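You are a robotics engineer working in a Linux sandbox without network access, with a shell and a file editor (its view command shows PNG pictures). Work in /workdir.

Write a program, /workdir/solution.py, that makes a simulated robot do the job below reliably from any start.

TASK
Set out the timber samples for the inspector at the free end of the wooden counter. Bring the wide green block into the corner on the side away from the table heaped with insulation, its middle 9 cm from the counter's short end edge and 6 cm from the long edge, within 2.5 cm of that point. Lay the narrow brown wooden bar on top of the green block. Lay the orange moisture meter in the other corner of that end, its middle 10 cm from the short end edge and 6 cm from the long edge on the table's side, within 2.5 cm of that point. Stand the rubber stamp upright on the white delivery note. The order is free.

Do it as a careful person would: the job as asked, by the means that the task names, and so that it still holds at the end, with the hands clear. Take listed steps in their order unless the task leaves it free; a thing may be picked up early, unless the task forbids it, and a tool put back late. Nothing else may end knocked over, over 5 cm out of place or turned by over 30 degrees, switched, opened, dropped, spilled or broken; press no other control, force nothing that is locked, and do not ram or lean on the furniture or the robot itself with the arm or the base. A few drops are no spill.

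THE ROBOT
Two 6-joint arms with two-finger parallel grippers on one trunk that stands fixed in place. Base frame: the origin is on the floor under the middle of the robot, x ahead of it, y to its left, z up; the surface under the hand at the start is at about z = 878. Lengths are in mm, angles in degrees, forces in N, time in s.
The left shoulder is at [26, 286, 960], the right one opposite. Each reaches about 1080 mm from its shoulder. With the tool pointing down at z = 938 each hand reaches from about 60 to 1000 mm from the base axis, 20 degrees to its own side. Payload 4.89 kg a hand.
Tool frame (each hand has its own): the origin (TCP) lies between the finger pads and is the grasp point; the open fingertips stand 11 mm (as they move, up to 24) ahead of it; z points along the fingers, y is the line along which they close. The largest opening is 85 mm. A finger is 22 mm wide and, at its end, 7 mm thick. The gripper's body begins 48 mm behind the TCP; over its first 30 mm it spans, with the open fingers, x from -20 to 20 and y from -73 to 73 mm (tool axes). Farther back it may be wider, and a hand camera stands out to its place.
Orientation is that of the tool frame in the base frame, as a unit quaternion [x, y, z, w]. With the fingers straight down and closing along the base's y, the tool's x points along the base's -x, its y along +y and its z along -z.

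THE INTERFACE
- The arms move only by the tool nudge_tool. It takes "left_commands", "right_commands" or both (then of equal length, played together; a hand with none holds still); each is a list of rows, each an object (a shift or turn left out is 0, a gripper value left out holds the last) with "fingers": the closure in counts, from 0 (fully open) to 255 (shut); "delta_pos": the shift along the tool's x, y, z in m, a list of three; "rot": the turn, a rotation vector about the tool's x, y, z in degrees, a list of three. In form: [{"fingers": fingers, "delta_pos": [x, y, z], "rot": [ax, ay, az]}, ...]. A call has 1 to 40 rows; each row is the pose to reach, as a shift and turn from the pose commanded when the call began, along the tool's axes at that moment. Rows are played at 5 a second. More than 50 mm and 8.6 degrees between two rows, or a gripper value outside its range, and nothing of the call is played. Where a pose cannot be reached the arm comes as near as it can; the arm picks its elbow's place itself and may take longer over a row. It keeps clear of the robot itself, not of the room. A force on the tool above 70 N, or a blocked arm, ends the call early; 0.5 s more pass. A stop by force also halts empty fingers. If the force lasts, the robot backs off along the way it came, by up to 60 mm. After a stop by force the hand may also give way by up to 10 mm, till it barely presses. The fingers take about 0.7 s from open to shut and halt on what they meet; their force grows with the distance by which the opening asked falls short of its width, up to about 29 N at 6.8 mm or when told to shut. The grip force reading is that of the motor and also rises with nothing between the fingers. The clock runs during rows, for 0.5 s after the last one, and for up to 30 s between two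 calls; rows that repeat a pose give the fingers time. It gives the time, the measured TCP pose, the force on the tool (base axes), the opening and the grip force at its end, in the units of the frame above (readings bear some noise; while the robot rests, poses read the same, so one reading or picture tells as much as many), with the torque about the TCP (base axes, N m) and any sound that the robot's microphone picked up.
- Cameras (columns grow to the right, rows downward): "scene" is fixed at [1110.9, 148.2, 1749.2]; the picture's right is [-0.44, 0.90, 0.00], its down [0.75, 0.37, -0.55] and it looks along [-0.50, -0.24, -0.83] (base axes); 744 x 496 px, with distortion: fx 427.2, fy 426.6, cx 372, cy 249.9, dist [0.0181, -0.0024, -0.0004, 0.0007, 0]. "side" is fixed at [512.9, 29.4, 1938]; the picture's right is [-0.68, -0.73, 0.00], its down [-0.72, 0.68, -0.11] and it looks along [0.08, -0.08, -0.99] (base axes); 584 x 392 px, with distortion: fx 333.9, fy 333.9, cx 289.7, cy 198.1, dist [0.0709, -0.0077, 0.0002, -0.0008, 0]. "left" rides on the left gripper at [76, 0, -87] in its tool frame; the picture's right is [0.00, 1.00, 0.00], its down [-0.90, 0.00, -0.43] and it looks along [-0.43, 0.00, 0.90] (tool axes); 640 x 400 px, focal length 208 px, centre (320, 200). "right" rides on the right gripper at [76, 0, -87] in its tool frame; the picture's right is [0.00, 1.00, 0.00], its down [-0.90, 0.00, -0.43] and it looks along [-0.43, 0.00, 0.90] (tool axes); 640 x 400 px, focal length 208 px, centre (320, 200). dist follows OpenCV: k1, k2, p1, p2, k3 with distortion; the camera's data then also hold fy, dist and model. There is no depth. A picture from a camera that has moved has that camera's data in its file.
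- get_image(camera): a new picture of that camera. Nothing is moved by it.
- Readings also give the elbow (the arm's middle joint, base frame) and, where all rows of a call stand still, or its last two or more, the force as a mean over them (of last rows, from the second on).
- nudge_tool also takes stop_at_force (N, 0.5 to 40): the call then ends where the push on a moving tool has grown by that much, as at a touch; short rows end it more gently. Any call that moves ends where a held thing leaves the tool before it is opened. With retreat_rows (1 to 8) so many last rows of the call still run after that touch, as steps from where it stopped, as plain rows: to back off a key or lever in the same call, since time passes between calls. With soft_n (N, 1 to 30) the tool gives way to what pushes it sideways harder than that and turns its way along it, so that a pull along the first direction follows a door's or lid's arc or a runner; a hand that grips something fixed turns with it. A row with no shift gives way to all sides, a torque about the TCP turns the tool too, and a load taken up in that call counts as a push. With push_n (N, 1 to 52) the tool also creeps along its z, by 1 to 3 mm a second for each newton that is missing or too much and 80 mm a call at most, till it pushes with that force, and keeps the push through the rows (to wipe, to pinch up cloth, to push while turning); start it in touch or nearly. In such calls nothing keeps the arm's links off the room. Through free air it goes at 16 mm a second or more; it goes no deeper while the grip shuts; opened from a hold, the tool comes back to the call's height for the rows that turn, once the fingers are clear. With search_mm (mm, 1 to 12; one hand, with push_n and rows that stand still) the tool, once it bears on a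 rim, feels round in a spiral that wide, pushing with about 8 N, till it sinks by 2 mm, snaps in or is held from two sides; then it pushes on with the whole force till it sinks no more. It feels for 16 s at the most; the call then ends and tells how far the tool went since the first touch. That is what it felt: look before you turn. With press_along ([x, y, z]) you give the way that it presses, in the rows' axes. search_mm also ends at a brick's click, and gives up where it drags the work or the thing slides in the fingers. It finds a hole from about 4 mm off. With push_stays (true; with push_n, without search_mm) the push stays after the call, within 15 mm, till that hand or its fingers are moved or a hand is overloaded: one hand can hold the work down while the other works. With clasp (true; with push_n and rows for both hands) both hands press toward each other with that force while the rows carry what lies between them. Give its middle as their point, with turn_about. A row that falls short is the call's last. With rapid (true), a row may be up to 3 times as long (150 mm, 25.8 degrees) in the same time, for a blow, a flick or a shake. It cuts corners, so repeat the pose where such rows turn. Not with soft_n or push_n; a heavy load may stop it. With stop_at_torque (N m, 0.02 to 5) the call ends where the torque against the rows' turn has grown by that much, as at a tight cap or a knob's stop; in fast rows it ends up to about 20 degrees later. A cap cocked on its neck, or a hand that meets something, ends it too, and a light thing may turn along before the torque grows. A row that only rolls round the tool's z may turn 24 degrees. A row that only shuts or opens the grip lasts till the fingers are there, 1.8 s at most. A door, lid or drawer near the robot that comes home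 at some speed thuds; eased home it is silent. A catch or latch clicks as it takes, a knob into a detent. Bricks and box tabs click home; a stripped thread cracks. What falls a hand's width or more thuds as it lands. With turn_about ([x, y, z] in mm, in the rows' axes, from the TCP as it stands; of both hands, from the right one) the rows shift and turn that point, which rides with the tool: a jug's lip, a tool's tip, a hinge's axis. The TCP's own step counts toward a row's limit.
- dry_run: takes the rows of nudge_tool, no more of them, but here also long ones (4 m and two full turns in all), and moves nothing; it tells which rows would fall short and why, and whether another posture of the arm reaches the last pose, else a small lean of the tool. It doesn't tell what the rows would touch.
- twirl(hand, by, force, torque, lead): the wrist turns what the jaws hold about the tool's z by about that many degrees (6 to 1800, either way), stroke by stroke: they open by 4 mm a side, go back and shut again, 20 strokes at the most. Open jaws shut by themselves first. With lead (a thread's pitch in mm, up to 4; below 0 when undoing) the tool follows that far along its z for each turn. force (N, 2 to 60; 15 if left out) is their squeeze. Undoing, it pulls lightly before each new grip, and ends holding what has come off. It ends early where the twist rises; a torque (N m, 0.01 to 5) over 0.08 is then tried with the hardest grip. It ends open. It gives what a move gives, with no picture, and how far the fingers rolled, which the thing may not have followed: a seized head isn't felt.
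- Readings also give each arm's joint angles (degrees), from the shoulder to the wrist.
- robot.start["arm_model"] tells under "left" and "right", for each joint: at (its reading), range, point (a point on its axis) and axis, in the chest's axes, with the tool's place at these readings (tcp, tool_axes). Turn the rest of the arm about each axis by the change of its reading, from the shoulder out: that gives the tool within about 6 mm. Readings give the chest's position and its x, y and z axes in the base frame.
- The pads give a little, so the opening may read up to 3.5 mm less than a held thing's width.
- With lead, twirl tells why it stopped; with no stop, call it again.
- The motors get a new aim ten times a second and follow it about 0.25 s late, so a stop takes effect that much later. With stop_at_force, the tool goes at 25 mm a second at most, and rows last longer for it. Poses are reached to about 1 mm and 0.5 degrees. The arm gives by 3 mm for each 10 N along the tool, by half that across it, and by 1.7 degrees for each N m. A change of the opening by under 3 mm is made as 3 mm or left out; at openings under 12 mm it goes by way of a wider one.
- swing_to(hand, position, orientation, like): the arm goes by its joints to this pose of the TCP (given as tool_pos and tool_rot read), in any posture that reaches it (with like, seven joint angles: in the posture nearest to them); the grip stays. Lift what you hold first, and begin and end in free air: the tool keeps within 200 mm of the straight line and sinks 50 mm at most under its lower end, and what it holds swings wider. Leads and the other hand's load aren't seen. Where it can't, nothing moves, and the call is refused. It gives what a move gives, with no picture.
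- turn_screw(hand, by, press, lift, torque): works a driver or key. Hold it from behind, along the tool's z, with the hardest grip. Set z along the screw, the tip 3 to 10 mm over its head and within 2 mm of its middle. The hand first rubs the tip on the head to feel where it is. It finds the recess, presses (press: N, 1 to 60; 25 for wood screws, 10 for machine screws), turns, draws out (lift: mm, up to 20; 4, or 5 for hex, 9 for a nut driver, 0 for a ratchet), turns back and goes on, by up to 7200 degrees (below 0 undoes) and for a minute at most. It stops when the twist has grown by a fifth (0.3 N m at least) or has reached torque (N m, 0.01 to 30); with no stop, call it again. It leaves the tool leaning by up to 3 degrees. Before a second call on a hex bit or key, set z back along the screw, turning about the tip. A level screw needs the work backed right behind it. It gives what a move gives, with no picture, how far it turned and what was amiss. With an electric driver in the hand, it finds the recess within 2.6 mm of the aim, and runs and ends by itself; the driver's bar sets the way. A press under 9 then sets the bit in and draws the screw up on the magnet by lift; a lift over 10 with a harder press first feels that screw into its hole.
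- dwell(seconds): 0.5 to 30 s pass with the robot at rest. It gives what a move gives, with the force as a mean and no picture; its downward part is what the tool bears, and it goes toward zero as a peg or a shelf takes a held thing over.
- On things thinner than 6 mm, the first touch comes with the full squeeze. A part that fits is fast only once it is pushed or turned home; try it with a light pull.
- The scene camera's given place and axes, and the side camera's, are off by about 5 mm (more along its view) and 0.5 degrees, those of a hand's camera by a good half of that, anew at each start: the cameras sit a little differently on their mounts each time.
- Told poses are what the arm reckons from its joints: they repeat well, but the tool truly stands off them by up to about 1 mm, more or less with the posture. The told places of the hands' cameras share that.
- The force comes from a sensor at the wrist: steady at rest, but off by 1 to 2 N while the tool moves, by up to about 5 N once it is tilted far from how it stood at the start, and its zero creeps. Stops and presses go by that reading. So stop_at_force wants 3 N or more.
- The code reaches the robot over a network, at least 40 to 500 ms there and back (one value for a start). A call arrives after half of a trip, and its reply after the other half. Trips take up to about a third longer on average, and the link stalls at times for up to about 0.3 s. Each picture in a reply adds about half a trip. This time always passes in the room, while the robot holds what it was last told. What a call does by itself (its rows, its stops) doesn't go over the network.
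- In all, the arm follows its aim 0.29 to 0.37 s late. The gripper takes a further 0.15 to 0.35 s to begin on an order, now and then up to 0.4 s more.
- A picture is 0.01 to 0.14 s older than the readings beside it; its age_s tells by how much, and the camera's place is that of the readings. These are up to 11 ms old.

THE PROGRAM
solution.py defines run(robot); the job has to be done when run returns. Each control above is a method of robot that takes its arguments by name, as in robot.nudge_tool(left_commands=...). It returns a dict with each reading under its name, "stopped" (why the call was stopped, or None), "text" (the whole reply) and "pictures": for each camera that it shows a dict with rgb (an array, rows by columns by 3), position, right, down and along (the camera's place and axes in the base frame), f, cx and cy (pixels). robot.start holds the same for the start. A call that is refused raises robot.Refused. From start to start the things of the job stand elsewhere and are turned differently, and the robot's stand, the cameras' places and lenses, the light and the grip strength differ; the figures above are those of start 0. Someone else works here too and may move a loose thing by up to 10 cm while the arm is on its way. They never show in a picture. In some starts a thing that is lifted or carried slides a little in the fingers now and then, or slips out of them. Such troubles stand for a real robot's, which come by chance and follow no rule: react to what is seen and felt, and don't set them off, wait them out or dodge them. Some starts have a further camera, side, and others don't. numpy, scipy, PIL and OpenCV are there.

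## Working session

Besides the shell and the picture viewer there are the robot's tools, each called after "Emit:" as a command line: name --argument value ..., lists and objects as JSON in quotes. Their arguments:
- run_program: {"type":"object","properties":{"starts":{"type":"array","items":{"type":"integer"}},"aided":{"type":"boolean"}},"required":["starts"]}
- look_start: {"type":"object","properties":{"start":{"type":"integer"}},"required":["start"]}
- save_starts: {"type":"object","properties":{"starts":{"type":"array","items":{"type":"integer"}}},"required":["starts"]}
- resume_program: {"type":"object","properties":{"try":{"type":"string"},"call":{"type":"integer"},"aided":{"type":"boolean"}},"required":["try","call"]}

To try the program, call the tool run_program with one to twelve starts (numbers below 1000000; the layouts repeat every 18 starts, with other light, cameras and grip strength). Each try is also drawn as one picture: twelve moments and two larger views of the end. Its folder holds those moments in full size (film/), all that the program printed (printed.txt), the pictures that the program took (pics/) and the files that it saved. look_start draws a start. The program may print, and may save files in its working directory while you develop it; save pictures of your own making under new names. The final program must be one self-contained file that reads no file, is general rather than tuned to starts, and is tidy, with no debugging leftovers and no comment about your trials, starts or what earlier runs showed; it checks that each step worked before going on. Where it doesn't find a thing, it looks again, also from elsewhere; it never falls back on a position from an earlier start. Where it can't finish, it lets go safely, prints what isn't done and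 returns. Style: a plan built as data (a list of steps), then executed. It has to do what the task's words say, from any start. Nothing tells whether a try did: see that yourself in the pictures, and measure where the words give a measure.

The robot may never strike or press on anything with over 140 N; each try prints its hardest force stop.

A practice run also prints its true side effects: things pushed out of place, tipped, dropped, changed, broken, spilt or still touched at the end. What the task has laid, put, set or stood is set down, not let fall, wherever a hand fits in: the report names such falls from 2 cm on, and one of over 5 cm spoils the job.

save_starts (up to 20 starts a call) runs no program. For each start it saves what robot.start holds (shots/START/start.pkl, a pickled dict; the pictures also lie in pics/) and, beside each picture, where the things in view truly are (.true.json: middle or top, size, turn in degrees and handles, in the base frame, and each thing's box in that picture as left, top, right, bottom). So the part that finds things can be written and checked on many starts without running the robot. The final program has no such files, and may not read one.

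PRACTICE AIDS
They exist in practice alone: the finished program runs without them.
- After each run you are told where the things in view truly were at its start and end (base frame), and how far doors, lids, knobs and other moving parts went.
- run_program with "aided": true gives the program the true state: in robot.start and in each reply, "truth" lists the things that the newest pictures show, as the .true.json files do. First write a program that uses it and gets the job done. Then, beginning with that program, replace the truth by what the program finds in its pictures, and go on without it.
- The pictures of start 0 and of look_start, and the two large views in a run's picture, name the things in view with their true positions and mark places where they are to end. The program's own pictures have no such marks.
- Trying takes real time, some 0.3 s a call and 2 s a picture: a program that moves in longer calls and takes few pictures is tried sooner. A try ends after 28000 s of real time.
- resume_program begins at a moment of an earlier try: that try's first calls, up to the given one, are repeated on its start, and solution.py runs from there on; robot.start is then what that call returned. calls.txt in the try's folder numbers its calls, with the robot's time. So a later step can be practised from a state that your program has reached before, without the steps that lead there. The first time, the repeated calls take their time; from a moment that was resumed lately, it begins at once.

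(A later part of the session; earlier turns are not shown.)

```bash
cd /workdir && cat dev/parts/1_* dev/parts/2_*
```

```text
"""Set out the timber samples at the free end of the counter.

PLAN lists what is to end where. For each step the robot looks, plans one move
(carry, push or drag), hovers over it, looks again, makes the move and measures
the result, until the thing is in its place. Lengths are in mm, angles in
degrees, forces in N.
"""
import itertools
from dataclasses import dataclass

import cv2
import numpy as np
from scipy import sparse
from scipy.sparse.csgraph import dijkstra
from scipy.spatial.transform import Rotation


@dataclass(frozen=True)
class Step:
    """A thing is to end on another one, or in a corner of the counter's free end."""
    text: str
    thing: str
    within: float
    on: str = None
    side: str = None
    from_end: float = 0.0
    from_side: float = 0.0


PLAN = [
    Step("stand the rubber stamp on the delivery note", "stamp", within=80, on="note"),
    Step("bring the green block into the corner away from the table", "block", within=25,
         side="open", from_end=90, from_side=60),
    Step("lay the brown bar on the green block", "bar", within=35, on="block"),
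    Step("lay the moisture meter in the corner on the table's side", "meter", within=25,
         side="table", from_end=100, from_side=60),
]

TOP = 878.0               # height of the counter
COUNTER_WIDTH = 673.0
SEAMS = (130.0, 568.0)    # between the boards of its top, from its open side
OPEN = 85.0               # the jaws' widest
HOVER = 100.0             # an empty hand this far over the counter clears all that lies on it
LIFT = 15.0               # things are carried low, so that a slip does no harm
ROOMY, TIGHT = 8.0, 3.0   # clearances: wanted, and accepted where there is no other way


class Trouble(Exception):
    """The step in hand cannot go on as it is."""


class Mishap(Exception):
    """A move was broken off; the step goes on with a new look."""


# ---------------------------------------------------------------- geometry

def frame(at=(0, 0, 0), yaw=0.0, roll=0.0, pitch=0.0):
    """Poses as 4 x 4 matrices, turned about z, then x, then y. Arguments broadcast."""
    at = np.asarray(at, float)
    shape = np.broadcast_shapes(at.shape[:-1], np.shape(yaw), np.shape(roll), np.shape(pitch))
    angles = np.stack([np.broadcast_to(a, shape) for a in (yaw, roll, pitch)], -1)
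    turns = Rotation.from_euler("ZXY", angles.reshape(-1, 3), degrees=True).as_matrix()
    poses = np.zeros(shape + (4, 4))
    poses[..., :3, :3] = turns.reshape(shape + (3, 3))
    poses[..., :3, 3] = at
    poses[..., 3, 3] = 1
    return poses


def xyz(x=0.0, y=0.0, z=0.0):
    return np.stack(np.broadcast_arrays(x, y, z), -1).astype(float)


def grid(*axes):
    """All combinations of the values, as one flat array for each axis."""
    return [a.ravel() for a in np.meshgrid(*axes, indexing="ij")]


def place_of(poses):
    return poses[..., :3, 3]


def yaw_of(poses):
    return np.degrees(np.arctan2(poses[..., 1, 0], poses[..., 0, 0]))


def wrap(angle, period=360):
    return (angle + period / 2) % period - period / 2


def norm(vectors):
    return np.linalg.norm(vectors, axis=-1)


def dot(a, b):
    return (a * b).sum(-1)


def shifted(poses, by):
    poses = poses + np.zeros(np.shape(by)[:-1] + (1, 1))
    poses[..., :3, 3] += by
    return poses


def raised(poses, by):
    return shifted(poses, xyz(z=by))


def apply(poses, points):
    """Points (n x 3) given in the axes of the poses, in the base frame."""
    return points @ np.swapaxes(poses[..., :3, :3], -1, -2) + poses[..., None, :3, 3]


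def apart(a, b):
    """Distance and angle between poses."""
    trace = (a[..., :3, :3] * b[..., :3, :3]).sum((-1, -2))
    return norm(place_of(a) - place_of(b)), np.degrees(np.arccos(np.clip((trace - 1) / 2, -1, 1)))


@dataclass
class Solid:
    """A body made of boxes."""
    frames: np.ndarray
    halves: np.ndarray

    @classmethod
    def of(cls, *spans):
        """From boxes given as (x0, x1, y0, y1, z0, z1)."""
        spans = np.array(spans, float).reshape(-1, 3, 2)
        return cls(frame(spans.mean(-1)), np.abs(spans[..., 1] - spans[..., 0]) / 2)

    def __add__(self, other):
        return Solid(np.concatenate([self.frames, other.frames]),
                     np.concatenate([self.halves, other.halves]))

    def at(self, pose):
        return Solid(pose @ self.frames, self.halves)

    def corners(self):
        signs = np.array(list(itertools.product((-1, 1), repeat=3)))
        return apply(self.frames, signs * self.halves[:, None])

    def lowest(self, poses):
        return (poses[..., 2, :3] @ self.corners().reshape(-1, 3).T).min(-1) + poses[..., 2, 3]

    def walls(self, height):
        """The boxes that begin below that height, drawn out upward and downward."""
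        low = self.corners()[..., 2].min(-1) < height
        upright = np.abs(self.frames[low, 2, :3]) > 0.9
        return Solid(self.frames[low], self.halves[low] + 300 * upright)

    def distances(self, points):
        """From each point to each box."""
        turns = self.frames[:, :3, :3]
        middles = np.einsum("bi,bij->bj", place_of(self.frames), turns)
        local = np.tensordot(points, turns, (-1, 1)) - middles
        return norm(np.maximum(np.abs(local) - self.halves, 0))

    def clearance(self, poses, room, enough=30.0):
        """The gap to the room with this body at each of the poses (separating axes)."""
        boxes = poses[:, None] @ self.frames
        near = room.distances(place_of(boxes)) - norm(self.halves)[:, None] < enough
        pose, mine, other = np.nonzero(near)
        a, b = (np.swapaxes(f[:, :3, :3], 1, 2) for f in (boxes[pose, mine], room.frames[other]))
        crossed = np.cross(a[:, :, None], b[:, None]).reshape(-1, 9, 3)
        axes = np.concatenate([a, b, crossed / np.maximum(norm(crossed), 1e-3)[..., None]], 1)
        between = place_of(boxes[pose, mine]) - place_of(room.frames[other])
        gaps = np.abs(axes @ between[..., None])
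        for turns, halves in ((a, self.halves[mine]), (b, room.halves[other])):
            gaps -= np.abs(axes @ np.swapaxes(turns, 1, 2)) @ halves[..., None]
        result = np.full(len(poses), enough)
        np.minimum.at(result, pose, gaps.max((1, 2), initial=-np.inf))
        return result


# ---------------------------------------------------------------- shapes

@dataclass
class Grip:
    """How a thing is taken, and how far the hand may depart from coming straight down on it."""
    height: float
    width: float
    opening: float
    depth: float            # of the fingertips beyond that height
    offsets: tuple = (0,)   # along its length
    skews: tuple = (0,)     # of the jaws against its sides; closing turns the thing
    rolls: tuple = (0,)
    round: bool = False


@dataclass
class Thing:
    """Its origin is under its middle, its x along its length; its first box is its body."""
    solid: Solid
    grip: Grip = None
    press_points: tuple = ()   # where a finger may press on its top to drag it
    push_ways: tuple = ()      # directions in which the fingers may push it

    @property
    def height(self):
        return 2 * self.solid.halves[0, 2]


def either_way(*values):
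    return (0, *(sign * value for value in values for sign in (-1, 1)))


ALONG, ACROSS = ((1, 0), (-1, 0)), ((0, 1), (0, -1))
METER_LEVER = (-51, -30, -8, 8, 28, 55)

# In the order in which they are looked for: what is easily told from the rest comes first.
THINGS = {
    # The pile of flooring planks, from the end of the one that juts out furthest.
    "planks": Thing(
        Solid.of((0, 870, -95, 95, 42, 56), (102, 862, -91, 99, 70, 84))
        + Solid.of((0, 710, -95, 95, 56, 70)).at(frame((118, -2, 0), -2))
        + Solid.of((0, 1200, -95, 115, 0, 42)).at(frame((183, 45, 0), -4))),
    "note": Thing(Solid.of((-150, 150, -140, 140, 0, 1))),
    # Case, power lever, measuring pins.
    "meter": Thing(
        Solid.of((-71.5, 58.5, -28, 28, 0, 28), METER_LEVER, (58, 71.5, -14, 14, 10, 18)),
        Grip(height=16, width=56, opening=OPEN, depth=11,
             offsets=(0, 12), skews=either_way(8, 15, 22), rolls=either_way(5, 9, 13)),
        press_points=((0, 0),), push_ways=ACROSS),
    # Wider than the jaws open, so it is slid.
    "block": Thing(
        Solid.of((-80, 80, -44.5, 44.5, 0, 38)),
        press_points=tuple(itertools.product(either_way(28, 55), either_way(14, 27))),
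        push_ways=ALONG + ACROSS),
    "bar": Thing(
        Solid.of((-70, 70, -20, 20, 0, 38)),
        Grip(height=22, width=40, opening=68, depth=13, offsets=either_way(15, 30)),
        press_points=tuple(itertools.product(either_way(18, 35, 50), either_way(8))),
        push_ways=ACROSS),
    # Foot, stem, knob.
    "stamp": Thing(
        Solid.of((-31, 31, -16, 16, 0, 20), (-9, 9, -9, 9, 20, 46), (-15, 15, -15, 15, 46, 78)),
        Grip(height=62, width=31, opening=70, depth=18, round=True)),
}


def fingertip(gap):
    """How far the fingertips stand ahead of the TCP: the fingers swing as they close."""
    return min(24.0, np.sqrt(57 ** 2 - (gap / 2 - 4.5) ** 2) - 31.5)


def hand_solid(gap):
    half, tip = gap / 2, fingertip(gap)
    wide = max(60, half + 32)
    finger = Solid.of((-11, 11, half, half + 8, tip - 38, tip),
                      (-20, 20, half - 3, half + 16, -48, tip - 36),
                      (-14, 14, half, half + 32, -60, tip - 42))
    body = Solid.of((-20, 20, -wide, wide, -105, -48), (-40, 40, -42, 42, -190, -72))
    camera = Solid.of((40, 100, -24, 24, -118, -76))
    return finger + finger.at(frame(yaw=180)) + body + camera


def hover_over(poses, gap):
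    """The tool drawn back along its fingers until the hand clears everything."""
    back = -poses[..., :3, 2]
    way = (TOP + HOVER - hand_solid(gap).lowest(poses)) / np.maximum(back[..., 2], 0.5)
    return shifted(poses, back * np.maximum(way, 45)[..., None])
```

```bash
cd /workdir && cat dev/parts/3_* dev/parts/4_*
```

```text
# ---------------------------------------------------------------- seeing

def rim(x0, x1, y0, y1, z0, z1, radius=1.0, bevel=0.0, step=7.0, sides="x0 x1 y0 y1", hole=False):
    """Points round an upright box whose corners have that radius and whose edges that bevel.

    A row holds x, y, the outward direction, the z of foot and top, and the bevel. The
    places are those of the middle of the bevel's curve.
    """
    xs, ys = (a + (b - a) * (np.arange(n) + 0.5) / n
              for a, b in ((x0, x1), (y0, y1)) for n in [int((b - a) / step) + 1])
    lines = {"x0": xyz(x0, ys), "x1": xyz(x1, ys), "y0": xyz(xs, y0), "y1": xyz(xs, y1)}
    points = np.concatenate([lines[side][:, :2] for side in sides.split()])
    core = np.clip(points, (x0 + radius, y0 + radius), (x1 - radius, y1 - radius))
    outward = (points - core) / norm(points - core)[:, None]
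    return np.c_[core + (radius - bevel) * outward, -outward if hole else outward,
                 np.tile((z0 + bevel, z1 - bevel, bevel), (len(core), 1))]


@dataclass
class Look:
    """How a thing shows: by a step in tint across its outline.

    A tint weighs log(red / green), log(blue / green) and log(green), so its steps
    depend neither on the exposure nor on the colour cast.
    """
    tint: tuple
    step: float
    outline: np.ndarray
    reach: float = 7.0      # how far off a first guess may be
    period: int = 180       # the turn after which it looks the same
    screens: tuple = ()     # boxes of its own that may hide parts of the outline
    certain: float = 0.29   # the quality of a fit from which it counts as seen

    @property
    def size(self):
        return norm(self.outline[:, :2]).max()

    def change(self, old, new):
        """How far the thing's ends have moved between these poses."""
        distance, angle = apart(old, new)
        return np.hypot(distance, np.radians(wrap(angle, self.period)) * min(self.size, 100))


METER_CASE = rim(-71.4, 58.5, -27.9, 27.9, 0.3, 27.2, radius=9.7, bevel=7.7)

LOOKS = {
    "counter": Look(
        tint=(0, -1, 0.15), step=0.1, reach=22,
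        outline=rim(0, COUNTER_WIDTH, 0, 700, -28, 0, step=20, sides="x0 y0")),
    "planks": Look(
        tint=(1, 0.9, 0), step=0.02, reach=12, certain=0.22,
        outline=np.r_[rim(0, 90, -95, 95, 44, 56, step=8, sides="x0 y0 y1"),
                      rim(125, 500, -95, 99, 44, 84, step=20, sides="y0")]),
    "note": Look(
        tint=(0, 1, 0.3), step=0.12, reach=16, outline=rim(-150, 150, -140, 140, 0, 0, step=20)),
    # The case but for the thin strips beside the display, and the display.
    "meter": Look(
        tint=(1, -0.5, 0), step=0.15, period=360, screens=(METER_LEVER,),
        outline=np.r_[METER_CASE[np.abs(METER_CASE[:, 0] - 23.5) > 18],
                      rim(9, 38, -23, 23, 28, 28, sides="x0 x1", hole=True)]),
    "block": Look(tint=(-1, -0.7, 0), step=0.06, outline=rim(-80, 80, -44.5, 44.5, 0, 38, step=8)),
    # Its ends are splintered and pale, all but their upper edges.
    "bar": Look(
        tint=(1, 0.45, 0.02), step=0.06,
        outline=np.r_[rim(-70, 70, -20, 20, 2, 36, sides="y0 y1"),
                      rim(-71, 71, -20, 20, 32.5, 36, step=4, sides="x0 x1")]),
    # Foot and knob.
    "stamp": Look(
        tint=(1, 0.3, 0), step=0.06, reach=5,
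        outline=np.r_[rim(-30.6, 30.6, -14.8, 14.8, 0, 17.8, radius=2, bevel=4.7, step=5),
                      rim(-15.4, 15.4, -15.4, 15.4, 64, 68.4, radius=15.4, bevel=2.2, step=5)]),
}


def step_across(image, inner, outer, clear):
    """How the image falls from the inner to the outer pixels, from -1 to 1: 0.5 at a clear step."""
    inside, outside = (cv2.remap(image, pixels, None, cv2.INTER_LINEAR, borderValue=np.nan)
                       for pixels in (inner, outer))
    return (inside - outside) / (np.abs(inside - outside) + clear)


class View:
    """A picture from a hand's camera."""

    def __init__(self, picture, hand):
        self.eye = np.array(picture["position"], float)
        self.axes = np.array([picture["right"], picture["down"], picture["along"]])
        self.focal, self.centre = picture["f"], np.array([picture["cx"], picture["cy"]]) - 0.5
        self.hand = hand
        logs = np.log(cv2.GaussianBlur(picture["rgb"].astype(np.float32), (0, 0), 0.8) + 8)
        self.colours = logs @ np.float32([[1, 0, 0], [-1, -1, 1], [0, 1, 0]])

    def pixels(self, points):
        local = (points - self.eye) @ self.axes.T
        return np.float32(local[..., :2] / np.maximum(local[..., 2:], 1) * self.focal + self.centre)

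    def tint(self, weights, hidden):
        """The picture in one tint; not a number where the hand or the hidden solid is."""
        image = self.colours @ np.float32(weights)
        for corners in (hidden + self.hand).corners():
            points = np.linspace(corners[:, None], corners, 12).reshape(-1, 3)
            points = points[(points - self.eye) @ self.axes[2] > 25]
            if len(points):
                cv2.fillConvexPoly(image, cv2.convexHull(np.int32(self.pixels(points))), np.nan)
        return image


class Camera:
    """A hand's camera. The edges of the open fingers show how far it is off its told place."""

    def __init__(self):
        self.offsets = xyz(*grid(*[np.arange(-9, 9.1, 0.75)] * 3))
        self.votes = -1e-3 * norm(self.offsets)
        edge = np.r_[np.linspace((8.5, 44.5, 11), (8.5, 48.5, 11), 6),
                     np.linspace((5, 42.8, 11), (-6, 42.8, 11), 6),
                     np.linspace((-10.5, 42.8, 4), (-10.5, 42.8, -22), 8)]
        outward = np.repeat([(0.8, 0, 0.8), (0, -1.2, 0)], (6, 14), 0)
        self.edges = [np.r_[one, one * (1, -1, 1)] for one in (edge - outward, edge + outward)]

    def view(self, picture, tool, gap):
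        view = View(picture, hand_solid(gap).at(tool))
        if gap > 84.5:
            inner, outer = (view.pixels(apply(tool, points - self.offsets[:, None]))
                            for points in self.edges)
            self.votes -= np.nansum(step_across(view.colours[..., 2], inner, outer, 0.6), 1)
        view.eye += tool[:3, :3] @ self.offsets[self.votes.argmax()]
        return view


class Search:
    """Looks for one thing in some views, with a liking for poses near the expected one."""

    def __init__(self, views, look, hidden, expected=None):
        self.look, self.expected = look, expected
        self.images = [(view, view.tint(look.tint, hidden)) for view in views]

    def steps(self, poses, reach, every=1):
        """For each view, pose and outline point, the step in tint: -1 to 1, or not a number."""
        outline, found = self.look.outline[::every], []
        flat, outward = xyz(*outline[:, :2].T), xyz(*outline[:, 2:4].T)
        foot, top = (apply(poses, flat + xyz(z=z)) for z in outline[:, 4:6].T)
        outward, up = outward @ np.swapaxes(poses[:, :3, :3], 1, 2), poses[:, None, :3, 2]
        for view, image in self.images:
            # Of a side that faces the camera the foot is the outline, of the others the top.
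            front = dot(view.eye - foot, outward)[..., None]
            points = np.where(front > 0, foot, top)
            above = dot(view.eye - points, up)[..., None]
            across = (above * outward - front * up) / np.hypot(above, front)
            points += outline[:, 6:] * across
            inner, outer = (view.pixels(points + way * reach * across) for way in (-1, 1))
            found.append(step_across(image, inner, outer, self.look.step))
        return np.array(found)

    def scores(self, poses, reach, every=1):
        """An outline point in sight speaks for a pose if it shows a clear step, else against it."""
        scores = np.concatenate([np.nansum(self.steps(part, reach, every) - 0.2, (0, 2))
                                 for part in np.array_split(poses, len(poses) // 4000 + 1)])
        if self.expected is not None:
            change = self.look.change(self.expected, poses)
            scores -= np.minimum(change / 6, 2 + change / 50) / every
        return scores

    def refined(self, pose):
        x, y, turn = grid(*[(0, -1, 1)] * 3)
        for scale in self.look.reach * 0.6 ** np.arange(1, 7):
            for _ in range(4):
                poses = pose @ frame(scale * xyz(x, y), np.degrees(scale * turn / self.look.size))
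                best = self.scores(poses, max(1.5 * scale, 2.0)).argmax()
                pose = poses[best]
                if best == 0:
                    break
        return pose

    def quality(self, pose):
        """The mean step along the outline, marked down where little of it is in sight."""
        steps = self.steps(pose[None], self.look.reach / 2)
        return np.nansum(steps) / (np.isfinite(steps).sum() + 0.3 * len(self.look.outline))

    def best(self, guesses):
        """The best fitting pose near any of the guesses, or None if even that fits badly."""
        scores = self.scores(guesses, self.look.reach, 2)
        poses = [] if self.expected is None else [self.refined(self.expected)]
        for _ in range(8):
            guess = guesses[scores.argmax()]
            poses.append(self.refined(guess))
            distance, angle = apart(guesses, guess)
            scores[(distance < 2 * self.look.reach) & (angle < 25)] = -np.inf
        pose = poses[self.scores(np.array(poses), self.look.reach / 2).argmax()]
        return pose if self.quality(pose) > self.look.certain else None


class Scene:
    """Where the counter and the things are believed to be."""

    def __init__(self):
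        self.corner = None   # of the free end, on the robot's side: x across, y along the counter
        self.poses = {}

    def solid(self, name):
        return THINGS[name].solid.at(self.poses[name]) if name in self.poses else Solid.of()

    def riders(self, name):
        """What lies on the thing, and so moves with it."""
        on_block = name == "block" and "bar" in self.poses and self.poses["bar"][2, 3] > TOP + 20
        return ["bar"] if on_block else []

    def room(self, without=None):
        """All that stands up from the counter."""
        left_out = [without, "note", *self.riders(without)]
        return sum((self.solid(name) for name in self.poses if name not in left_out), Solid.of())

    def inset(self, points):
        """How far the points are inside the counter's edges."""
        x, y, _ = np.moveaxis((points - place_of(self.corner)) @ self.corner[:3, :3], -1, 0)
        return np.minimum(np.minimum(x, COUNTER_WIDTH - x), y)

    def find_counter(self, views):
        x, y, yaw = grid(np.arange(100, 700, 25), np.arange(-700, 300, 25), np.arange(-21, 22, 3))
        pose = Search(views, LOOKS["counter"], Solid.of()).best(frame(xyz(x, y, TOP), yaw))
        if pose is not None:
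            self.corner = pose
        return pose is not None

    def search(self, views, name, expected=None):
        """A search that leaves out what may hide the thing. The bar may lie on the block."""
        others = set(self.poses) - {name, "note"} - ({"block"} if name == "bar" else set())
        hidden = sum(map(self.solid, others), Solid.of())
        if name in self.poses:
            hidden += Solid.of(*LOOKS[name].screens).at(self.poses[name])
        return Search(views, LOOKS[name], Solid(hidden.frames, hidden.halves + 2), expected)

    def resting(self, name, poses):
        """The poses at the height of what lies under them."""
        heights = np.full(poses.shape[:-2], TOP)
        if name == "bar" and "block" in self.poses:
            over = self.solid("block").walls(np.inf).distances(place_of(poses))[..., 0] == 0
            heights = heights + over * THINGS["block"].height
        return frame(place_of(poses) * (1, 1, 0) + xyz(z=heights), yaw_of(poses))

    def guesses(self, name, near=None):
        """Poses all over the free end of the counter, or those not far from a given one."""
        look = LOOKS[name]
        step = 1.2 * look.reach
        turn = np.degrees(1.5 * look.reach / look.size)
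        if name == "planks":
            x, y, yaw = grid(np.arange(0, 500, step), np.arange(250, 750, step),
                             np.arange(70, 110, turn))
            return self.corner @ frame(xyz(x, y), yaw)
        x, y = grid(np.arange(0, COUNTER_WIDTH, step), np.arange(0, 800, step))
        spots = apply(self.corner, xyz(x, y))
        if near is not None:
            spots = spots[norm((spots - place_of(near))[:, :2]) < 130]
        turns = np.linspace(0, look.period, int(look.period / turn), endpoint=False)
        return self.resting(name, shifted(frame(yaw=turns), spots[:, None]).reshape(-1, 4, 4))

    def locate(self, views, name, expected=None):
        """Looks for the thing, near an expected pose if one is given. Returns whether found."""
        if not views:
            return False
        pose = self.search(views, name, expected).best(self.guesses(name, expected))
        if pose is not None:
            self.poses[name] = pose
        return pose is not None

    def survey(self, views):
        """Looks for everything, and forgets what is not found. Returns whether all was found."""
        self.find_counter(views)
        # The second pass knows what hides what.
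        for name in [*THINGS, *THINGS]:
            expected = self.poses.pop(name, None)
            if expected is None or not self.locate(views, name, expected):
                self.locate(views, name)
        return len(self.poses) == len(THINGS)

    def is_gone(self, view, name, in_sight=0.2):
        """Whether that share of the place where the thing was is in sight, and it is not there."""
        steps = self.search([view], name).steps(self.poses[name][None], 0.7 * LOOKS[name].reach)
        return np.isfinite(steps).mean() > in_sight and np.nanmean(steps) < 0.27

    def follow_others(self, view, name):
        """Locates anew any other loose thing nearby that has clearly left its place."""
        for other, pose in list(self.poses.items()):
            near = other not in (name, "planks") and norm(place_of(pose) - view.eye) < 330
            if near and self.is_gone(view, other, in_sight=0.45):
                self.locate([view], other, pose)
                if apart(pose, self.poses[other])[0] < 22:
                    self.poses[other] = pose

    def update(self, view, name):
        """Measures the thing anew. Returns whether it was found."""
        self.follow_others(view, name)
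        return self.locate([view], name, self.poses[name])

    def sag(self, view, name):
        """How far a held thing is seen below where it is believed to be."""
        x, y, depth = grid(range(-3, 4), (-1, 0, 1), range(-4, 32))
        poses = raised(self.poses[name] @ frame(xyz(x, y)), -depth)
        return depth[self.search([view], name).scores(poses, 0.8).argmax()]

    def change_since(self, poses):
        """The furthest that an end of any thing has moved."""
        if poses.keys() != self.poses.keys():
            return np.inf
        return max(LOOKS[name].change(pose, self.poses[name]) for name, pose in poses.items())
# ---------------------------------------------------------------- the arms

@dataclass
class Posture:
    reached: np.ndarray
    yaw: np.ndarray      # of the tool, counted through the wrist's range and not wrapped
    twist: np.ndarray    # of the last joint
    links: list          # the ends of upper arm, forearm and wrist


class Arm:
    """One arm: what it reaches with its elbow up, and its moves in the base frame."""

    def __init__(self, robot, name):
        self.robot, self.name, self.reading = robot, name, robot.start
        model = robot.start["arm_model"][name]
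        points, axes = np.array(model["point"]), np.array(model["axis"])
        self.side = np.sign(points[0, 1])
        self.base = points[0] + robot.start["chest position"]
        self.upper, self.fore = norm(np.cross(points[[3, 4]] - points[[1, 3]], axes[1]))
        self.offset = abs((points[5] - points[0]) @ axes[1])
        self.wrist_link = abs((points[6] - points[5]) @ axes[5])
        self.hand_length = abs((model["tcp"] - points[5]) @ axes[6])
        self.rest = frame(self.base + (330, 260 * self.side, 220), 30 * self.side, pitch=180)
        self.camera = Camera()

    @property
    def pose(self):
        pose = frame(self.reading[self.name + "_tool_pos"])
        pose[:3, :3] = Rotation.from_quat(self.reading[self.name + "_tool_rot"]).as_matrix()
        return pose

    @property
    def gap(self):
        return self.reading[self.name + "_finger_gap"]

    def view(self, picture):
        return self.camera.view(picture, self.pose, self.gap)

    def look(self):
        return self.view(self.robot.get_image(camera=self.name)["pictures"][self.name])

    def posture(self, poses):
        fingers, front = poses[..., :3, 2], -poses[..., :3, 0]
        wrist = place_of(poses) - self.hand_length * fingers
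        out = wrist - self.base
        radius = np.maximum(norm(out[..., :2]), self.offset)
        heading = np.arctan2(out[..., 1], out[..., 0]) + self.side * np.arcsin(self.offset / radius)
        ahead, left = xyz(np.cos(heading), np.sin(heading)), xyz(-np.sin(heading), np.cos(heading))
        link = np.cross(fingers, left)
        square = np.maximum(norm(link), 1e-6)
        link /= square[..., None]
        knuckle = out - self.wrist_link * link
        far, high = dot(knuckle, ahead), knuckle[..., 2]
        span, a, b = np.hypot(far, high), self.upper, self.fore
        bend = np.degrees(np.arccos(np.clip((span ** 2 - a * a - b * b) / (2 * a * b), -1, 1)))
        rise = np.arccos(np.clip((a * a + span ** 2 - b * b) / (2 * a * span), -1, 1))
        rise += np.arctan2(high, far)
        elbow = self.base + a * (np.cos(rise)[..., None] * ahead + xyz(z=np.sin(rise)))
        twist = np.degrees(np.arctan2(dot(np.cross(front, link), fingers), dot(link, front)))
        inward = -self.side * self.offset * left
        knuckle += self.base
        reached = (bend > 16) & (bend < 150) & (np.abs(twist) < 166) & (square > 0.5) & (far > 110)
        links = [(self.base + inward, elbow + inward), (elbow, knuckle - inward), (knuckle, wrist)]
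        return Posture(reached, np.degrees(heading) + twist, twist, links)

    def line(self, start, end, step, turn_step=7.0):
        """Poses on the straight way, turning the way round that the wrist allows."""
        yaws = self.posture(np.stack([start, end])).yaw
        leans = Rotation.from_matrix((frame(yaw=-yaws) @ np.stack([start, end]))[:, :3, :3])
        lean = (leans[0].inv() * leans[1]).as_rotvec(degrees=True)
        shift, turn = place_of(end) - place_of(start), yaws[1] - yaws[0]
        count = int(max(norm(shift) / step, (abs(turn) + norm(lean)) / turn_step)) + 1
        share = np.arange(1, count + 1) / count
        poses = frame(place_of(start) + np.outer(share, shift), yaws[0] + share * turn)
        leaning = leans[0] * Rotation.from_rotvec(np.outer(share, lean), degrees=True)
        poses[:, :3, :3] = poses[:, :3, :3] @ leaning.as_matrix()
        return poses

    def path(self, waypoints, step=12.0, turn_step=8.0):
        pairs = zip(waypoints, waypoints[1:])
        return np.concatenate([self.line(start, end, step, turn_step) for start, end in pairs])

    def play(self, rows, **options):
        """Returns why the arm stopped early, or None."""
        self.reading = self.robot.nudge_tool(**{self.name + "_commands": rows}, **options)
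        return self.reading["stopped"]

    def move(self, target, step=35.0, **options):
        return self.follow(self.line(self.pose, target, step), **options)

    def follow(self, poses, **options):
        for first in range(0, len(poses), 40):
            rows = np.linalg.inv(self.pose) @ poses[first:first + 40]
            turns = Rotation.from_matrix(rows[:, :3, :3]).as_rotvec(degrees=True)
            stopped = self.play([{"delta_pos": (shift / 1000).tolist(), "rot": turn.tolist()}
                                 for shift, turn in zip(place_of(rows), turns)], **options)
            if stopped:
                return stopped
        return None

    def set_fingers(self, gap):
        counts = int(np.clip((85.5 - gap) * 2.97, 0, 255)) if gap > 0 else 255
        self.play([{"fingers": counts}] * 4)

    def is_at(self, pose, distance, angle):
        off, turned = apart(self.pose, pose)
        return off < distance and turned < angle
```

```bash
cd /workdir && cat dev/parts/5_*
```

```text
# ---------------------------------------------------------------- planning

@dataclass
class Move:
    """One handling of a thing: the tool comes down on path[0] and follows the path."""
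    kind: str
    thing: str
    arm: Arm
    gap: float
    path: list
    result: np.ndarray   # where the thing will then be

    @property
    def hover(self):
        return hover_over(self.path[0], self.gap)


@dataclass
class Leeway:
    """What a carry may resort to."""
    margin: float        # the least clearance of the hand
    heights: tuple       # of the load over the counter
    rolled: bool = False   # one finger higher than the other: reaches further, but holds badly


EASY = Leeway(ROOMY, (LIFT,))
USUAL = Leeway(ROOMY, (LIFT, 50))
LAST_RESORT = Leeway(TIGHT, (LIFT, 50, 70, 95), rolled=True)


@dataclass
class Contact:
    """A way to have the fingers on a thing that is slid. Poses are in the thing's axes."""
    kind: str
    tool: np.ndarray
    entry: np.ndarray    # where the tool comes down
    gap: float
    ways: list           # in which it can move the thing
    weight: float        # the cost of a millimetre
    toll: float = 0.0    # and of taking it up


@dataclass
class Lattice:
    """Poses of a thing that is slid; start, ends and neighbours are indices into them."""
    cells: np.ndarray
    risks: np.ndarray
    neighbours: dict     # for each of the WAYS; -1 where there is none
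    start: int
    ends: np.ndarray


WAYS = [way for way in itertools.product((-1, 0, 1), repeat=2) if any(way)]


class Planner:
    """Plans moves that the arms reach and that keep clear of what the scene holds."""

    def __init__(self, scene, arms):
        self.scene, self.arms = scene, arms

    def room_for(self, arm, poses, body, room):
        """The clearance of body and arm at each tool pose; minus infinity where out of reach."""
        result = np.full(len(poses), -np.inf)
        good = np.flatnonzero(arm.posture(poses).reached & (body.lowest(poses) > TOP + 1))
        if len(good):
            links = arm.posture(poses[good]).links
            points = np.concatenate([np.linspace(start, end, 6) for start, end in links])
            result[good] = np.minimum(body.clearance(poses[good], room),
                                      room.distances(points).min((0, 2), initial=np.inf) - 65)
        return result

    def way_in(self, arm, poses, gap, room):
        """The least clearance of the hand between hovering and being at each pose."""
        hover = hover_over(poses, gap)
        gaps = self.room_for(arm, poses, hand_solid(gap), room)
        for share in (0.2, 0.45, 1.0):
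            good = gaps > 0
            between = poses[good] + share * (hover[good] - poses[good])
            gaps[good] = np.minimum(gaps[good], self.room_for(arm, between, hand_solid(gap), room))
        return gaps

    def off_note(self, name, poses):
        """How far the thing is beside the note at each of these poses."""
        return THINGS[name].solid.clearance(poses, self.scene.solid("note").walls(TOP + 1))

    @staticmethod
    def effort(arm, poses):
        """A slight liking for what the arm is near to, and for an untwisted wrist."""
        distance, angle = apart(arm.pose, poses)
        return np.minimum(distance / 8 + angle / 2, 12) + np.abs(arm.posture(poses).twist) / 30

    def travel(self, arm, target):
        """Waypoints that take the empty hand to the target, high over the counter."""
        start, room = arm.pose, self.scene.room()
        hand = hand_solid(OPEN)
        ends = np.stack([start, target])
        inward = (arm.base - place_of(ends)) * (1, 1, 0)
        near_start, near_target = shifted(ends, 0.2 * inward + xyz(z=30))
        home = frame(arm.base + (450, -100 * arm.side, 130), pitch=180)
        floor = min(TOP + HOVER, hand.lowest(ends).min()) - 8
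        for vias in ([], [near_start], [near_target], [near_start, near_target],
                     [home], [near_start, home, near_target]):
            poses = arm.path([start, *vias, target], 25)
            poses = poses[apart(poses, start)[0] > 30 * bool(vias)]
            gaps = self.room_for(arm, poses, hand, room)
            if (gaps > TIGHT).all() and (hand.lowest(poses) > floor).all():
                return [*vias, target]
        raise Trouble(f"the {arm.name} hand has no clear way")

    def viewpoint(self, point, distance, swing=0.0):
        """An arm, and a tool pose from which its camera sees the point, as steeply as can be."""
        options = []
        for arm in self.arms:
            out = point - arm.base
            heading = np.degrees(np.arctan2(out[1], out[0])) + swing
            slant = np.arange(10 + 15 * bool(swing), 62, 4)
            sights = frame(point, heading, pitch=180 - slant) @ frame((0, 0, -distance))
            poses = sights @ frame(pitch=12) @ frame((-76, 0, 87))
            good = self.room_for(arm, poses, hand_solid(OPEN), self.scene.room()) > ROOMY
            good &= hand_solid(OPEN).lowest(poses) > TOP + HOVER
            if good.any():
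                options.append((norm(out), arm, poses[good.argmax()]))
        return min(options, key=lambda option: option[0])[1:] if options else None

    # Carrying

    @staticmethod
    def grasps(name, pose, rolled=False):
        """Tool poses that take the thing, its pose in the tool after each, and their costs."""
        thing = THINGS[name]
        grip = thing.grip
        yaws = np.arange(0, 360, 30 if grip.round else 180)
        rolls, tilts = grip.rolls if rolled else (0,), either_way(12, 22, 30, 38, 45)
        offset, yaw, skew, roll, tilt = grid(grip.offsets, yaws, grip.skews, rolls, tilts)
        points = pose @ frame(xyz(offset, 0, grip.height))
        tools = (points @ frame(yaw=yaw + skew, roll=roll, pitch=180 + tilt)
                 @ frame((0, 0, grip.depth - fingertip(grip.width))))
        low = np.minimum(*(hand_solid(gap).lowest(tools) for gap in (grip.width, grip.opening)))
        rise = np.maximum(TOP + 3 - low, 0)
        tools = raised(tools, rise)
        held = points @ frame(yaw=skew) @ np.linalg.inv(points) @ pose
        own = hand_solid(grip.opening).clearance(tools, thing.solid.at(pose))
        costs = (0.7 * np.abs(offset) + 2 * np.abs(skew) + 5 * np.abs(roll) + 0.8 * np.abs(tilt)
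                 + 3 * np.maximum(ROOMY - own, 0))
        good = (rise < 11) & (own > 4)
        return tools[good], (np.linalg.inv(tools) @ held)[good], costs[good]

    def picks(self, arm, name, leeway):
        """Those grasps with which this arm can lift the thing from where it is."""
        thing, room = THINGS[name], self.scene.room(without=name)
        tools, holds, costs = self.grasps(name, self.scene.poses[name], leeway.rolled)
        gaps = self.way_in(arm, tools, thing.grip.opening, room)
        gaps = np.minimum(gaps, thing.solid.clearance(raised(tools @ holds, LIFT), room))
        good = (gaps > leeway.margin) & arm.posture(raised(tools, LIFT + 10)).reached
        costs = costs + 2 * np.maximum(2 * ROOMY - gaps, 0) + self.effort(arm, tools)
        best = np.flatnonzero(good)[np.argsort(costs[good])[:60]]
        return tools[best], holds[best], costs[best]

    @staticmethod
    def reaches(arm, name, holds, targets):
        """For each hold and target of the thing: 0 where the arm reaches it, else infinity."""
        tools = targets @ np.linalg.inv(holds)[:, None]
        hovers = hover_over(tools, THINGS[name].grip.opening)
        good = arm.posture(raised(tools, LIFT + 5)).reached & arm.posture(hovers).reached
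        return np.where(good & (tools[..., 2, 2] < -0.6), 0, np.inf)

    def stopovers(self, name, goals, goal_costs):
        """Free spots on the counter from which the goal can be reached, with what that costs."""
        thing, scene = THINGS[name], self.scene
        x, y, yaw = grid(np.arange(100, COUNTER_WIDTH - 90, 45), range(100, 800, 45),
                         range(0, 360, 30))
        spots = scene.corner @ frame(xyz(x, y), yaw)
        walls = scene.room(without=name).walls(TOP + HOVER)
        spots = spots[thing.solid.clearance(spots, walls, 60.0) > 45]
        spots = spots[self.off_note(name, spots) > 12]
        _, holds, costs = self.grasps(name, frame((0, 0, TOP)))
        plain = np.argsort(costs)[:24]
        holds, costs = holds[plain], costs[plain]
        onward = np.full(len(spots), np.inf)
        for arm in self.arms:
            to_goal = costs + (self.reaches(arm, name, holds, goals) + goal_costs).min(1)
            # Tried a little further out, so that the second grasp is not at the very limit.
            further = shifted(spots, 0.02 * (place_of(spots) - arm.base) * (1, 1, 0))
            from_spots = to_goal[:, None] + self.reaches(arm, name, holds, further)
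            onward = np.minimum(onward, from_spots.min(0))
        detour = (norm(place_of(spots) - place_of(scene.poses[name]))
                  + norm(place_of(spots) - place_of(goals[0])))
        good = np.isfinite(onward)
        return spots[good], (70 + onward + detour / 25)[good]

    def carry(self, name, goals, goal_costs, leeway):
        """The best way to lift the thing to one of its goal poses, or to a stopover."""
        thing, room = THINGS[name], self.scene.room(without=name)
        good = thing.solid.clearance(raised(goals, LIFT), room) > TIGHT
        if not good.any():
            raise Trouble(f"the place for the {name} is taken")
        goals, goal_costs = goals[good], goal_costs[good]
        spots, spot_costs = self.stopovers(name, goals, goal_costs)
        targets, target_costs = np.concatenate([goals, spots]), np.r_[goal_costs, spot_costs]
        options = []
        for arm in self.arms:
            tools, holds, costs = self.picks(arm, name, leeway)
            if not len(tools):
                continue
            places = targets @ np.linalg.inv(holds)[:, None]
            turns = np.abs(arm.posture(places).yaw - arm.posture(tools).yaw[:, None])
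            totals = costs[:, None] + target_costs + self.reaches(arm, name, holds, targets)
            totals += turns / 15
            pick, target = np.unravel_index(np.argsort(totals, axis=None)[:150], totals.shape)
            gaps = self.way_in(arm, places[pick, target], thing.grip.opening, room)
            good = (gaps > leeway.margin) & np.isfinite(totals[pick, target])
            options += [(totals[i, j], arm, tools[i], holds[i], targets[j])
                        for i, j in zip(pick[good], target[good])]
        options = sorted(options, key=lambda option: option[0])[:8]
        for height, (_, arm, tool, hold, target) in itertools.product(leeway.heights, options):
            place = target @ np.linalg.inv(hold)
            route = self.route(arm, name, hold, tool, place, leeway.margin, height)
            if route:
                return Move("carry", name, arm, thing.grip.opening, [tool, *route, place], target)
        return None

    def route(self, arm, name, hold, pick, place, margin, height):
        """Waypoints from over the pick to over the place, at that height and round obstacles."""
        thing, room = THINGS[name], self.scene.room(without=name)
        load = thing.solid.at(hold)
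        body = hand_solid(thing.grip.width) + load

        def is_clear(*waypoints):
            # Near its ends a way need be no clearer than the ends are, and underneath less will do.
            poses = arm.path(waypoints)
            gaps = self.room_for(arm, poses, body, room)
            if gaps.min() <= TIGHT:
                return False
            from_ends = np.minimum(apart(poses, waypoints[0])[0], apart(poses, waypoints[-1])[0])
            gaps = np.maximum(gaps, self.room_for(arm, raised(poses, 10), body, room))
            return (gaps > np.minimum(margin + from_ends / 5, 22)).all()

        start, end = (raised(pose, max(LIFT, TOP + height - load.lowest(pose)))
                      for pose in (pick, place))
        finish = [raised(place, LIFT)]
        if end[2, 3] > start[2, 3] + 10:
            # It rises only beside what it is to lie on, and goes over the edge broadside if it
            # can: should it slip there, it then falls flat.
            over = raised(end, 7)
            offsets = xyz((0, 0, 0, 0, 185, -185), (100, -100, 130, -130, 0, 0))
            besides = over @ hold @ frame(offsets)
            for beside in besides[self.scene.inset(place_of(besides)) > 40] @ np.linalg.inv(hold):
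                end = raised(beside, start[2, 3] - beside[2, 3])
                if is_clear(end, beside, over):
                    finish = [beside, over, *finish]
                    break
            else:
                return None
        x, y = grid(np.arange(70, COUNTER_WIDTH - 60, 40), np.arange(70, 800, 40))
        spots = apply(self.scene.corner, xyz(x, y)) * (1, 1, 0) + xyz(z=max(start[2, 3], end[2, 3]))
        detours = norm(spots - place_of(start)) + norm(spots - place_of(end))
        turning = arm.line(start, end, 10)
        vias = np.concatenate([shifted(pose, spots - place_of(pose))
                               for pose in (turning[len(turning) // 2], end, start)])
        vias = vias[np.argsort(np.r_[detours, detours + 20, detours + 20])[:360]]
        vias = vias[self.room_for(arm, vias, body, room) > 25]
        for via in [[], *vias[:90, None]]:
            if is_clear(start, *via, end):
                return [start, *via, end, *finish]
        return None

    def legs(self, move, hold):
        """The way of a carry, cut into short legs that begin where the thing could be set down."""
        thing, room = THINGS[move.thing], self.scene.room(without=move.thing)
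        poses = move.arm.path(move.path[1:-1], 13.5, 5.0)
        lowered = raised(poses, TOP - thing.solid.lowest(poses @ hold))
        free = np.minimum(self.way_in(move.arm, lowered, thing.grip.opening, room),
                          thing.solid.clearance(lowered @ hold, room)) > ROOMY
        free &= self.scene.inset(place_of(lowered @ hold)) > 40
        # Legs are shorter over the note, which a sagging load would drag along.
        over_note = self.off_note(move.thing, lowered @ hold) < 0
        cuts = [0]
        for index in np.flatnonzero(free[:-1]) + 1:
            if index >= cuts[-1] + (2 if over_note[index] else 3):
                cuts.append(index)
        return np.split(poses, cuts[1:])

    # Sliding

    @staticmethod
    def pushes(name):
        """Ways to set both fingers against a side of the thing."""
        thing, contacts = THINGS[name], []
        middle, halves = place_of(thing.solid.frames[0]) * (1, 1, 0), thing.solid.halves[0]
        for way, flip in itertools.product(thing.push_ways, (0, 180)):
            back, side = halves[:2] if way[0] else halves[1::-1]
            for gap, weight in ((min(2 * side - 32, 70), 1.0), (22, 1.5)):
                at = middle - xyz(*way) * (back + 11) + xyz(z=8 + fingertip(gap))
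                tool = frame(at, 90 * way[1] + flip, pitch=180)
                camera_behind = tool[:2, 0] @ way < 0
                contacts.append(Contact("push", tool, shifted(tool, -20 * xyz(*way)), gap, [way],
                                        weight + 0.3 * camera_behind))
        return contacts

    def drags(self, name, here, weight):
        """Each arm's best ways to press the shut fingers on the thing's top."""
        thing, scene, contacts = THINGS[name], self.scene, []
        tilts = (0, -30, 30, 42, 52)
        index, yaw, tilt = grid(range(len(thing.press_points)), range(0, 360, 30), tilts)
        points = xyz(*np.array(thing.press_points)[index].T, thing.height)
        tools = frame(points, yaw, pitch=180 + tilt) @ frame((0, 0, -fingertip(0)))
        tools = raised(tools, 11 * np.abs(np.sin(np.radians(tilt))))
        body = sum(map(scene.solid, scene.riders(name)), scene.solid(name))
        own = hand_solid(0).clearance(raised(scene.poses[name] @ tools, 6), body)
        tips_sideways = thing.solid.halves[0, 1] < 0.7 * thing.height
        ways = [way for way in WAYS if not (way[1] and tips_sideways)]
        for arm in self.arms:
            gaps = self.way_in(arm, here @ tools, 0, scene.room(without=name))
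            costs = (norm(points[:, :2] * (0.25, 0.5)) + yaw % 90 / 5
                     + 3 * np.maximum(20 - gaps, 0) + self.effort(arm, here @ tools))
            for lean in tilts:
                good = np.flatnonzero((gaps > TIGHT) & (own > 5) & (tilt == lean))
                contacts += [Contact("drag", tool, tool, 0, ways, weight, 5 * abs(lean))
                             for tool in tools[good[np.argsort(costs[good])[:2]]]]
        return contacts

    def drag_risk(self, name, cells, tool, step):
        """The cost, at each of the thing's poses, of what may go wrong in dragging it one step."""
        # Dragged by a point that does not lead its middle, it swings round.
        point, way = place_of(tool) * (1, 1, 0), step / norm(step)
        swing = norm(point - max(point @ way, 0) * way)
        # Pressed down, it catches where its front meets a seam.
        on_counter = np.linalg.inv(self.scene.corner) @ cells
        crosswise = on_counter[0, 0, :3] @ step
        sign = np.sign(crosswise)
        front = (sign * apply(on_counter, THINGS[name].solid.corners()[0])[..., 0]).max(-1)
        ahead = sign * np.array(SEAMS) - front[:, None]
        catches = ((ahead > -4) & (ahead < 10 * abs(crosswise) + 2)).any(-1)
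        return swing + abs(crosswise) * (10 + 500 * catches)

    def liftable(self, name, cells):
        """Whether the thing could be lifted with ease from each of these poses."""
        thing, room = THINGS[name], self.scene.room(without=name)
        _, holds, costs = self.grasps(name, frame((0, 0, TOP)))
        holds, hand, wanted = holds[costs < 50], hand_solid(thing.grip.opening), 2 * ROOMY + 4
        free = thing.solid.clearance(raised(cells, LIFT), room) > wanted
        done = np.zeros(len(cells), bool)
        for arm in self.arms:
            for hold, reached in zip(holds, np.isfinite(self.reaches(arm, name, holds, cells))):
                left = reached & free & ~done
                if left.any():
                    tools = cells[left] @ np.linalg.inv(hold)
                    done[left] = self.room_for(arm, tools, hand, room) > wanted
        return done

    def lattice(self, name, goal):
        """The places over which the thing may slide, in rows along its own axes."""
        thing, scene, pose = THINGS[name], self.scene, self.scene.poses[name]
        # Two fingers square the thing to themselves, so pushes may turn it toward its goal.
        askew = 0 if goal is None else wrap(yaw_of(goal) - yaw_of(pose), 90)
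        here = frame(place_of(pose), yaw_of(pose) + np.clip(askew, -12, 12))
        way = np.zeros(2) if goal is None else place_of(np.linalg.inv(here) @ goal)[:2]
        counts = np.round(way / 10).astype(int)
        pitch = np.where(counts == 0, 10, way / np.where(counts == 0, 1, counts))
        spread = (32, 10) if goal is None else (12, 12)
        i, j = grid(*(np.arange(min(c, 0) - s, max(c, 0) + s + 1) for c, s in zip(counts, spread)))
        cells = here @ frame(xyz(i * pitch[0], j * pitch[1]))

        walls = scene.room(without=name).walls(TOP + thing.solid.corners()[..., 2].max())
        gaps, inset = thing.solid.clearance(cells, walls), scene.inset(place_of(cells))
        paper = self.off_note(name, cells)
        risks = (np.maximum(15 - gaps, 0) / 2 + np.maximum(12 - paper, 0)
                 + np.maximum(50 - inset, 0) / 10)
        start = np.argmax((i == 0) & (j == 0))
        good = (gaps > min(TIGHT, gaps[start] - 1)) & (inset > min(35, inset[start] - 1))
        i, j, cells = i[good], j[good], cells[good]

        number = {key: k for k, key in enumerate(zip(i.tolist(), j.tolist()))}
        neighbours = {(a, b): np.array([number.get((p + a, q + b), -1) for p, q in number])
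                      for a, b in WAYS}
        ends = self.liftable(name, cells) if goal is None else (i == counts[0]) & (j == counts[1])
        return Lattice(cells, risks[good], neighbours, number[0, 0], np.flatnonzero(ends))

    def strokes(self, name, lattice, contact, arm, first):
        """Edges (tails, heads, costs) into, out of and within the layer that begins at first."""
        cells, room = lattice.cells, self.scene.room(without=name)
        clear, enter = (
            np.where(arm.posture(hover_over(cells @ tool, contact.gap)).reached,
                     self.room_for(arm, cells @ tool, hand_solid(contact.gap), room), -np.inf)
            for tool in (contact.tool, contact.entry))
        enter = np.minimum(clear, enter)
        toll = (120 + contact.toll + 25 * np.maximum(14 - enter, 0)
                + 3 * self.effort(arm, cells @ contact.entry))
        entries, exits = np.flatnonzero(enter > TIGHT), np.flatnonzero(clear > TIGHT)
        edges = [(entries, first + entries, toll[entries]),
                 (first + exits, exits, np.ones(len(exits)))]
        rates = contact.weight + lattice.risks + np.maximum(12 - clear, 0) / 2
        for way in contact.ways:
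            to = lattice.neighbours[way]
            can = np.flatnonzero((clear > TIGHT) & (to >= 0) & (clear[to] > TIGHT))
            costs = 10 * norm(way) * rates[to]
            if contact.kind == "drag":
                costs += self.drag_risk(name, cells, contact.tool, xyz(*way))
            edges.append((first + can, first + to[can], costs[can]))
        return edges

    def slide(self, name, goal, drag_weight):
        """The first stroke of the best series that slides the thing to the goal.

        Without a goal, it goes to where it can be lifted. The search runs over one layer of
        the lattice for the thing alone, and one more for each way to have the fingers on it.
        """
        lattice = self.lattice(name, goal)
        here, size = lattice.cells[lattice.start], len(lattice.cells)
        contacts = self.pushes(name) + self.drags(name, here, drag_weight)
        layers = list(itertools.product(contacts, self.arms))
        edges = [edge for k, (contact, arm) in enumerate(layers, 1)
                 for edge in self.strokes(name, lattice, contact, arm, k * size)]
        tails, heads, costs = map(np.concatenate, zip(*edges))
        graph = sparse.csr_matrix((costs, (tails, heads)), shape=((len(layers) + 1) * size,) * 2)
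        totals, before = dijkstra(graph, indices=lattice.start, return_predecessors=True)
        ends = lattice.ends[np.isfinite(totals[lattice.ends]) & (lattice.ends != lattice.start)]
        if not len(ends):
            return None

        nodes = [ends[totals[ends].argmin()]]
        while before[nodes[0]] != lattice.start:
            nodes.insert(0, before[nodes[0]])
        contact, arm = layers[nodes[0] // size - 1]
        in_touch = itertools.takewhile(lambda node: node >= size, nodes)
        stroke = [lattice.cells[node % size] for node in in_touch]
        every = 7 if contact.kind == "push" else 2
        path = [cell @ contact.tool for cell in (*stroke[every:-1:every], stroke[-1])]
        return Move(contact.kind, name, arm, contact.gap, [here @ contact.entry, *path], stroke[-1])
```

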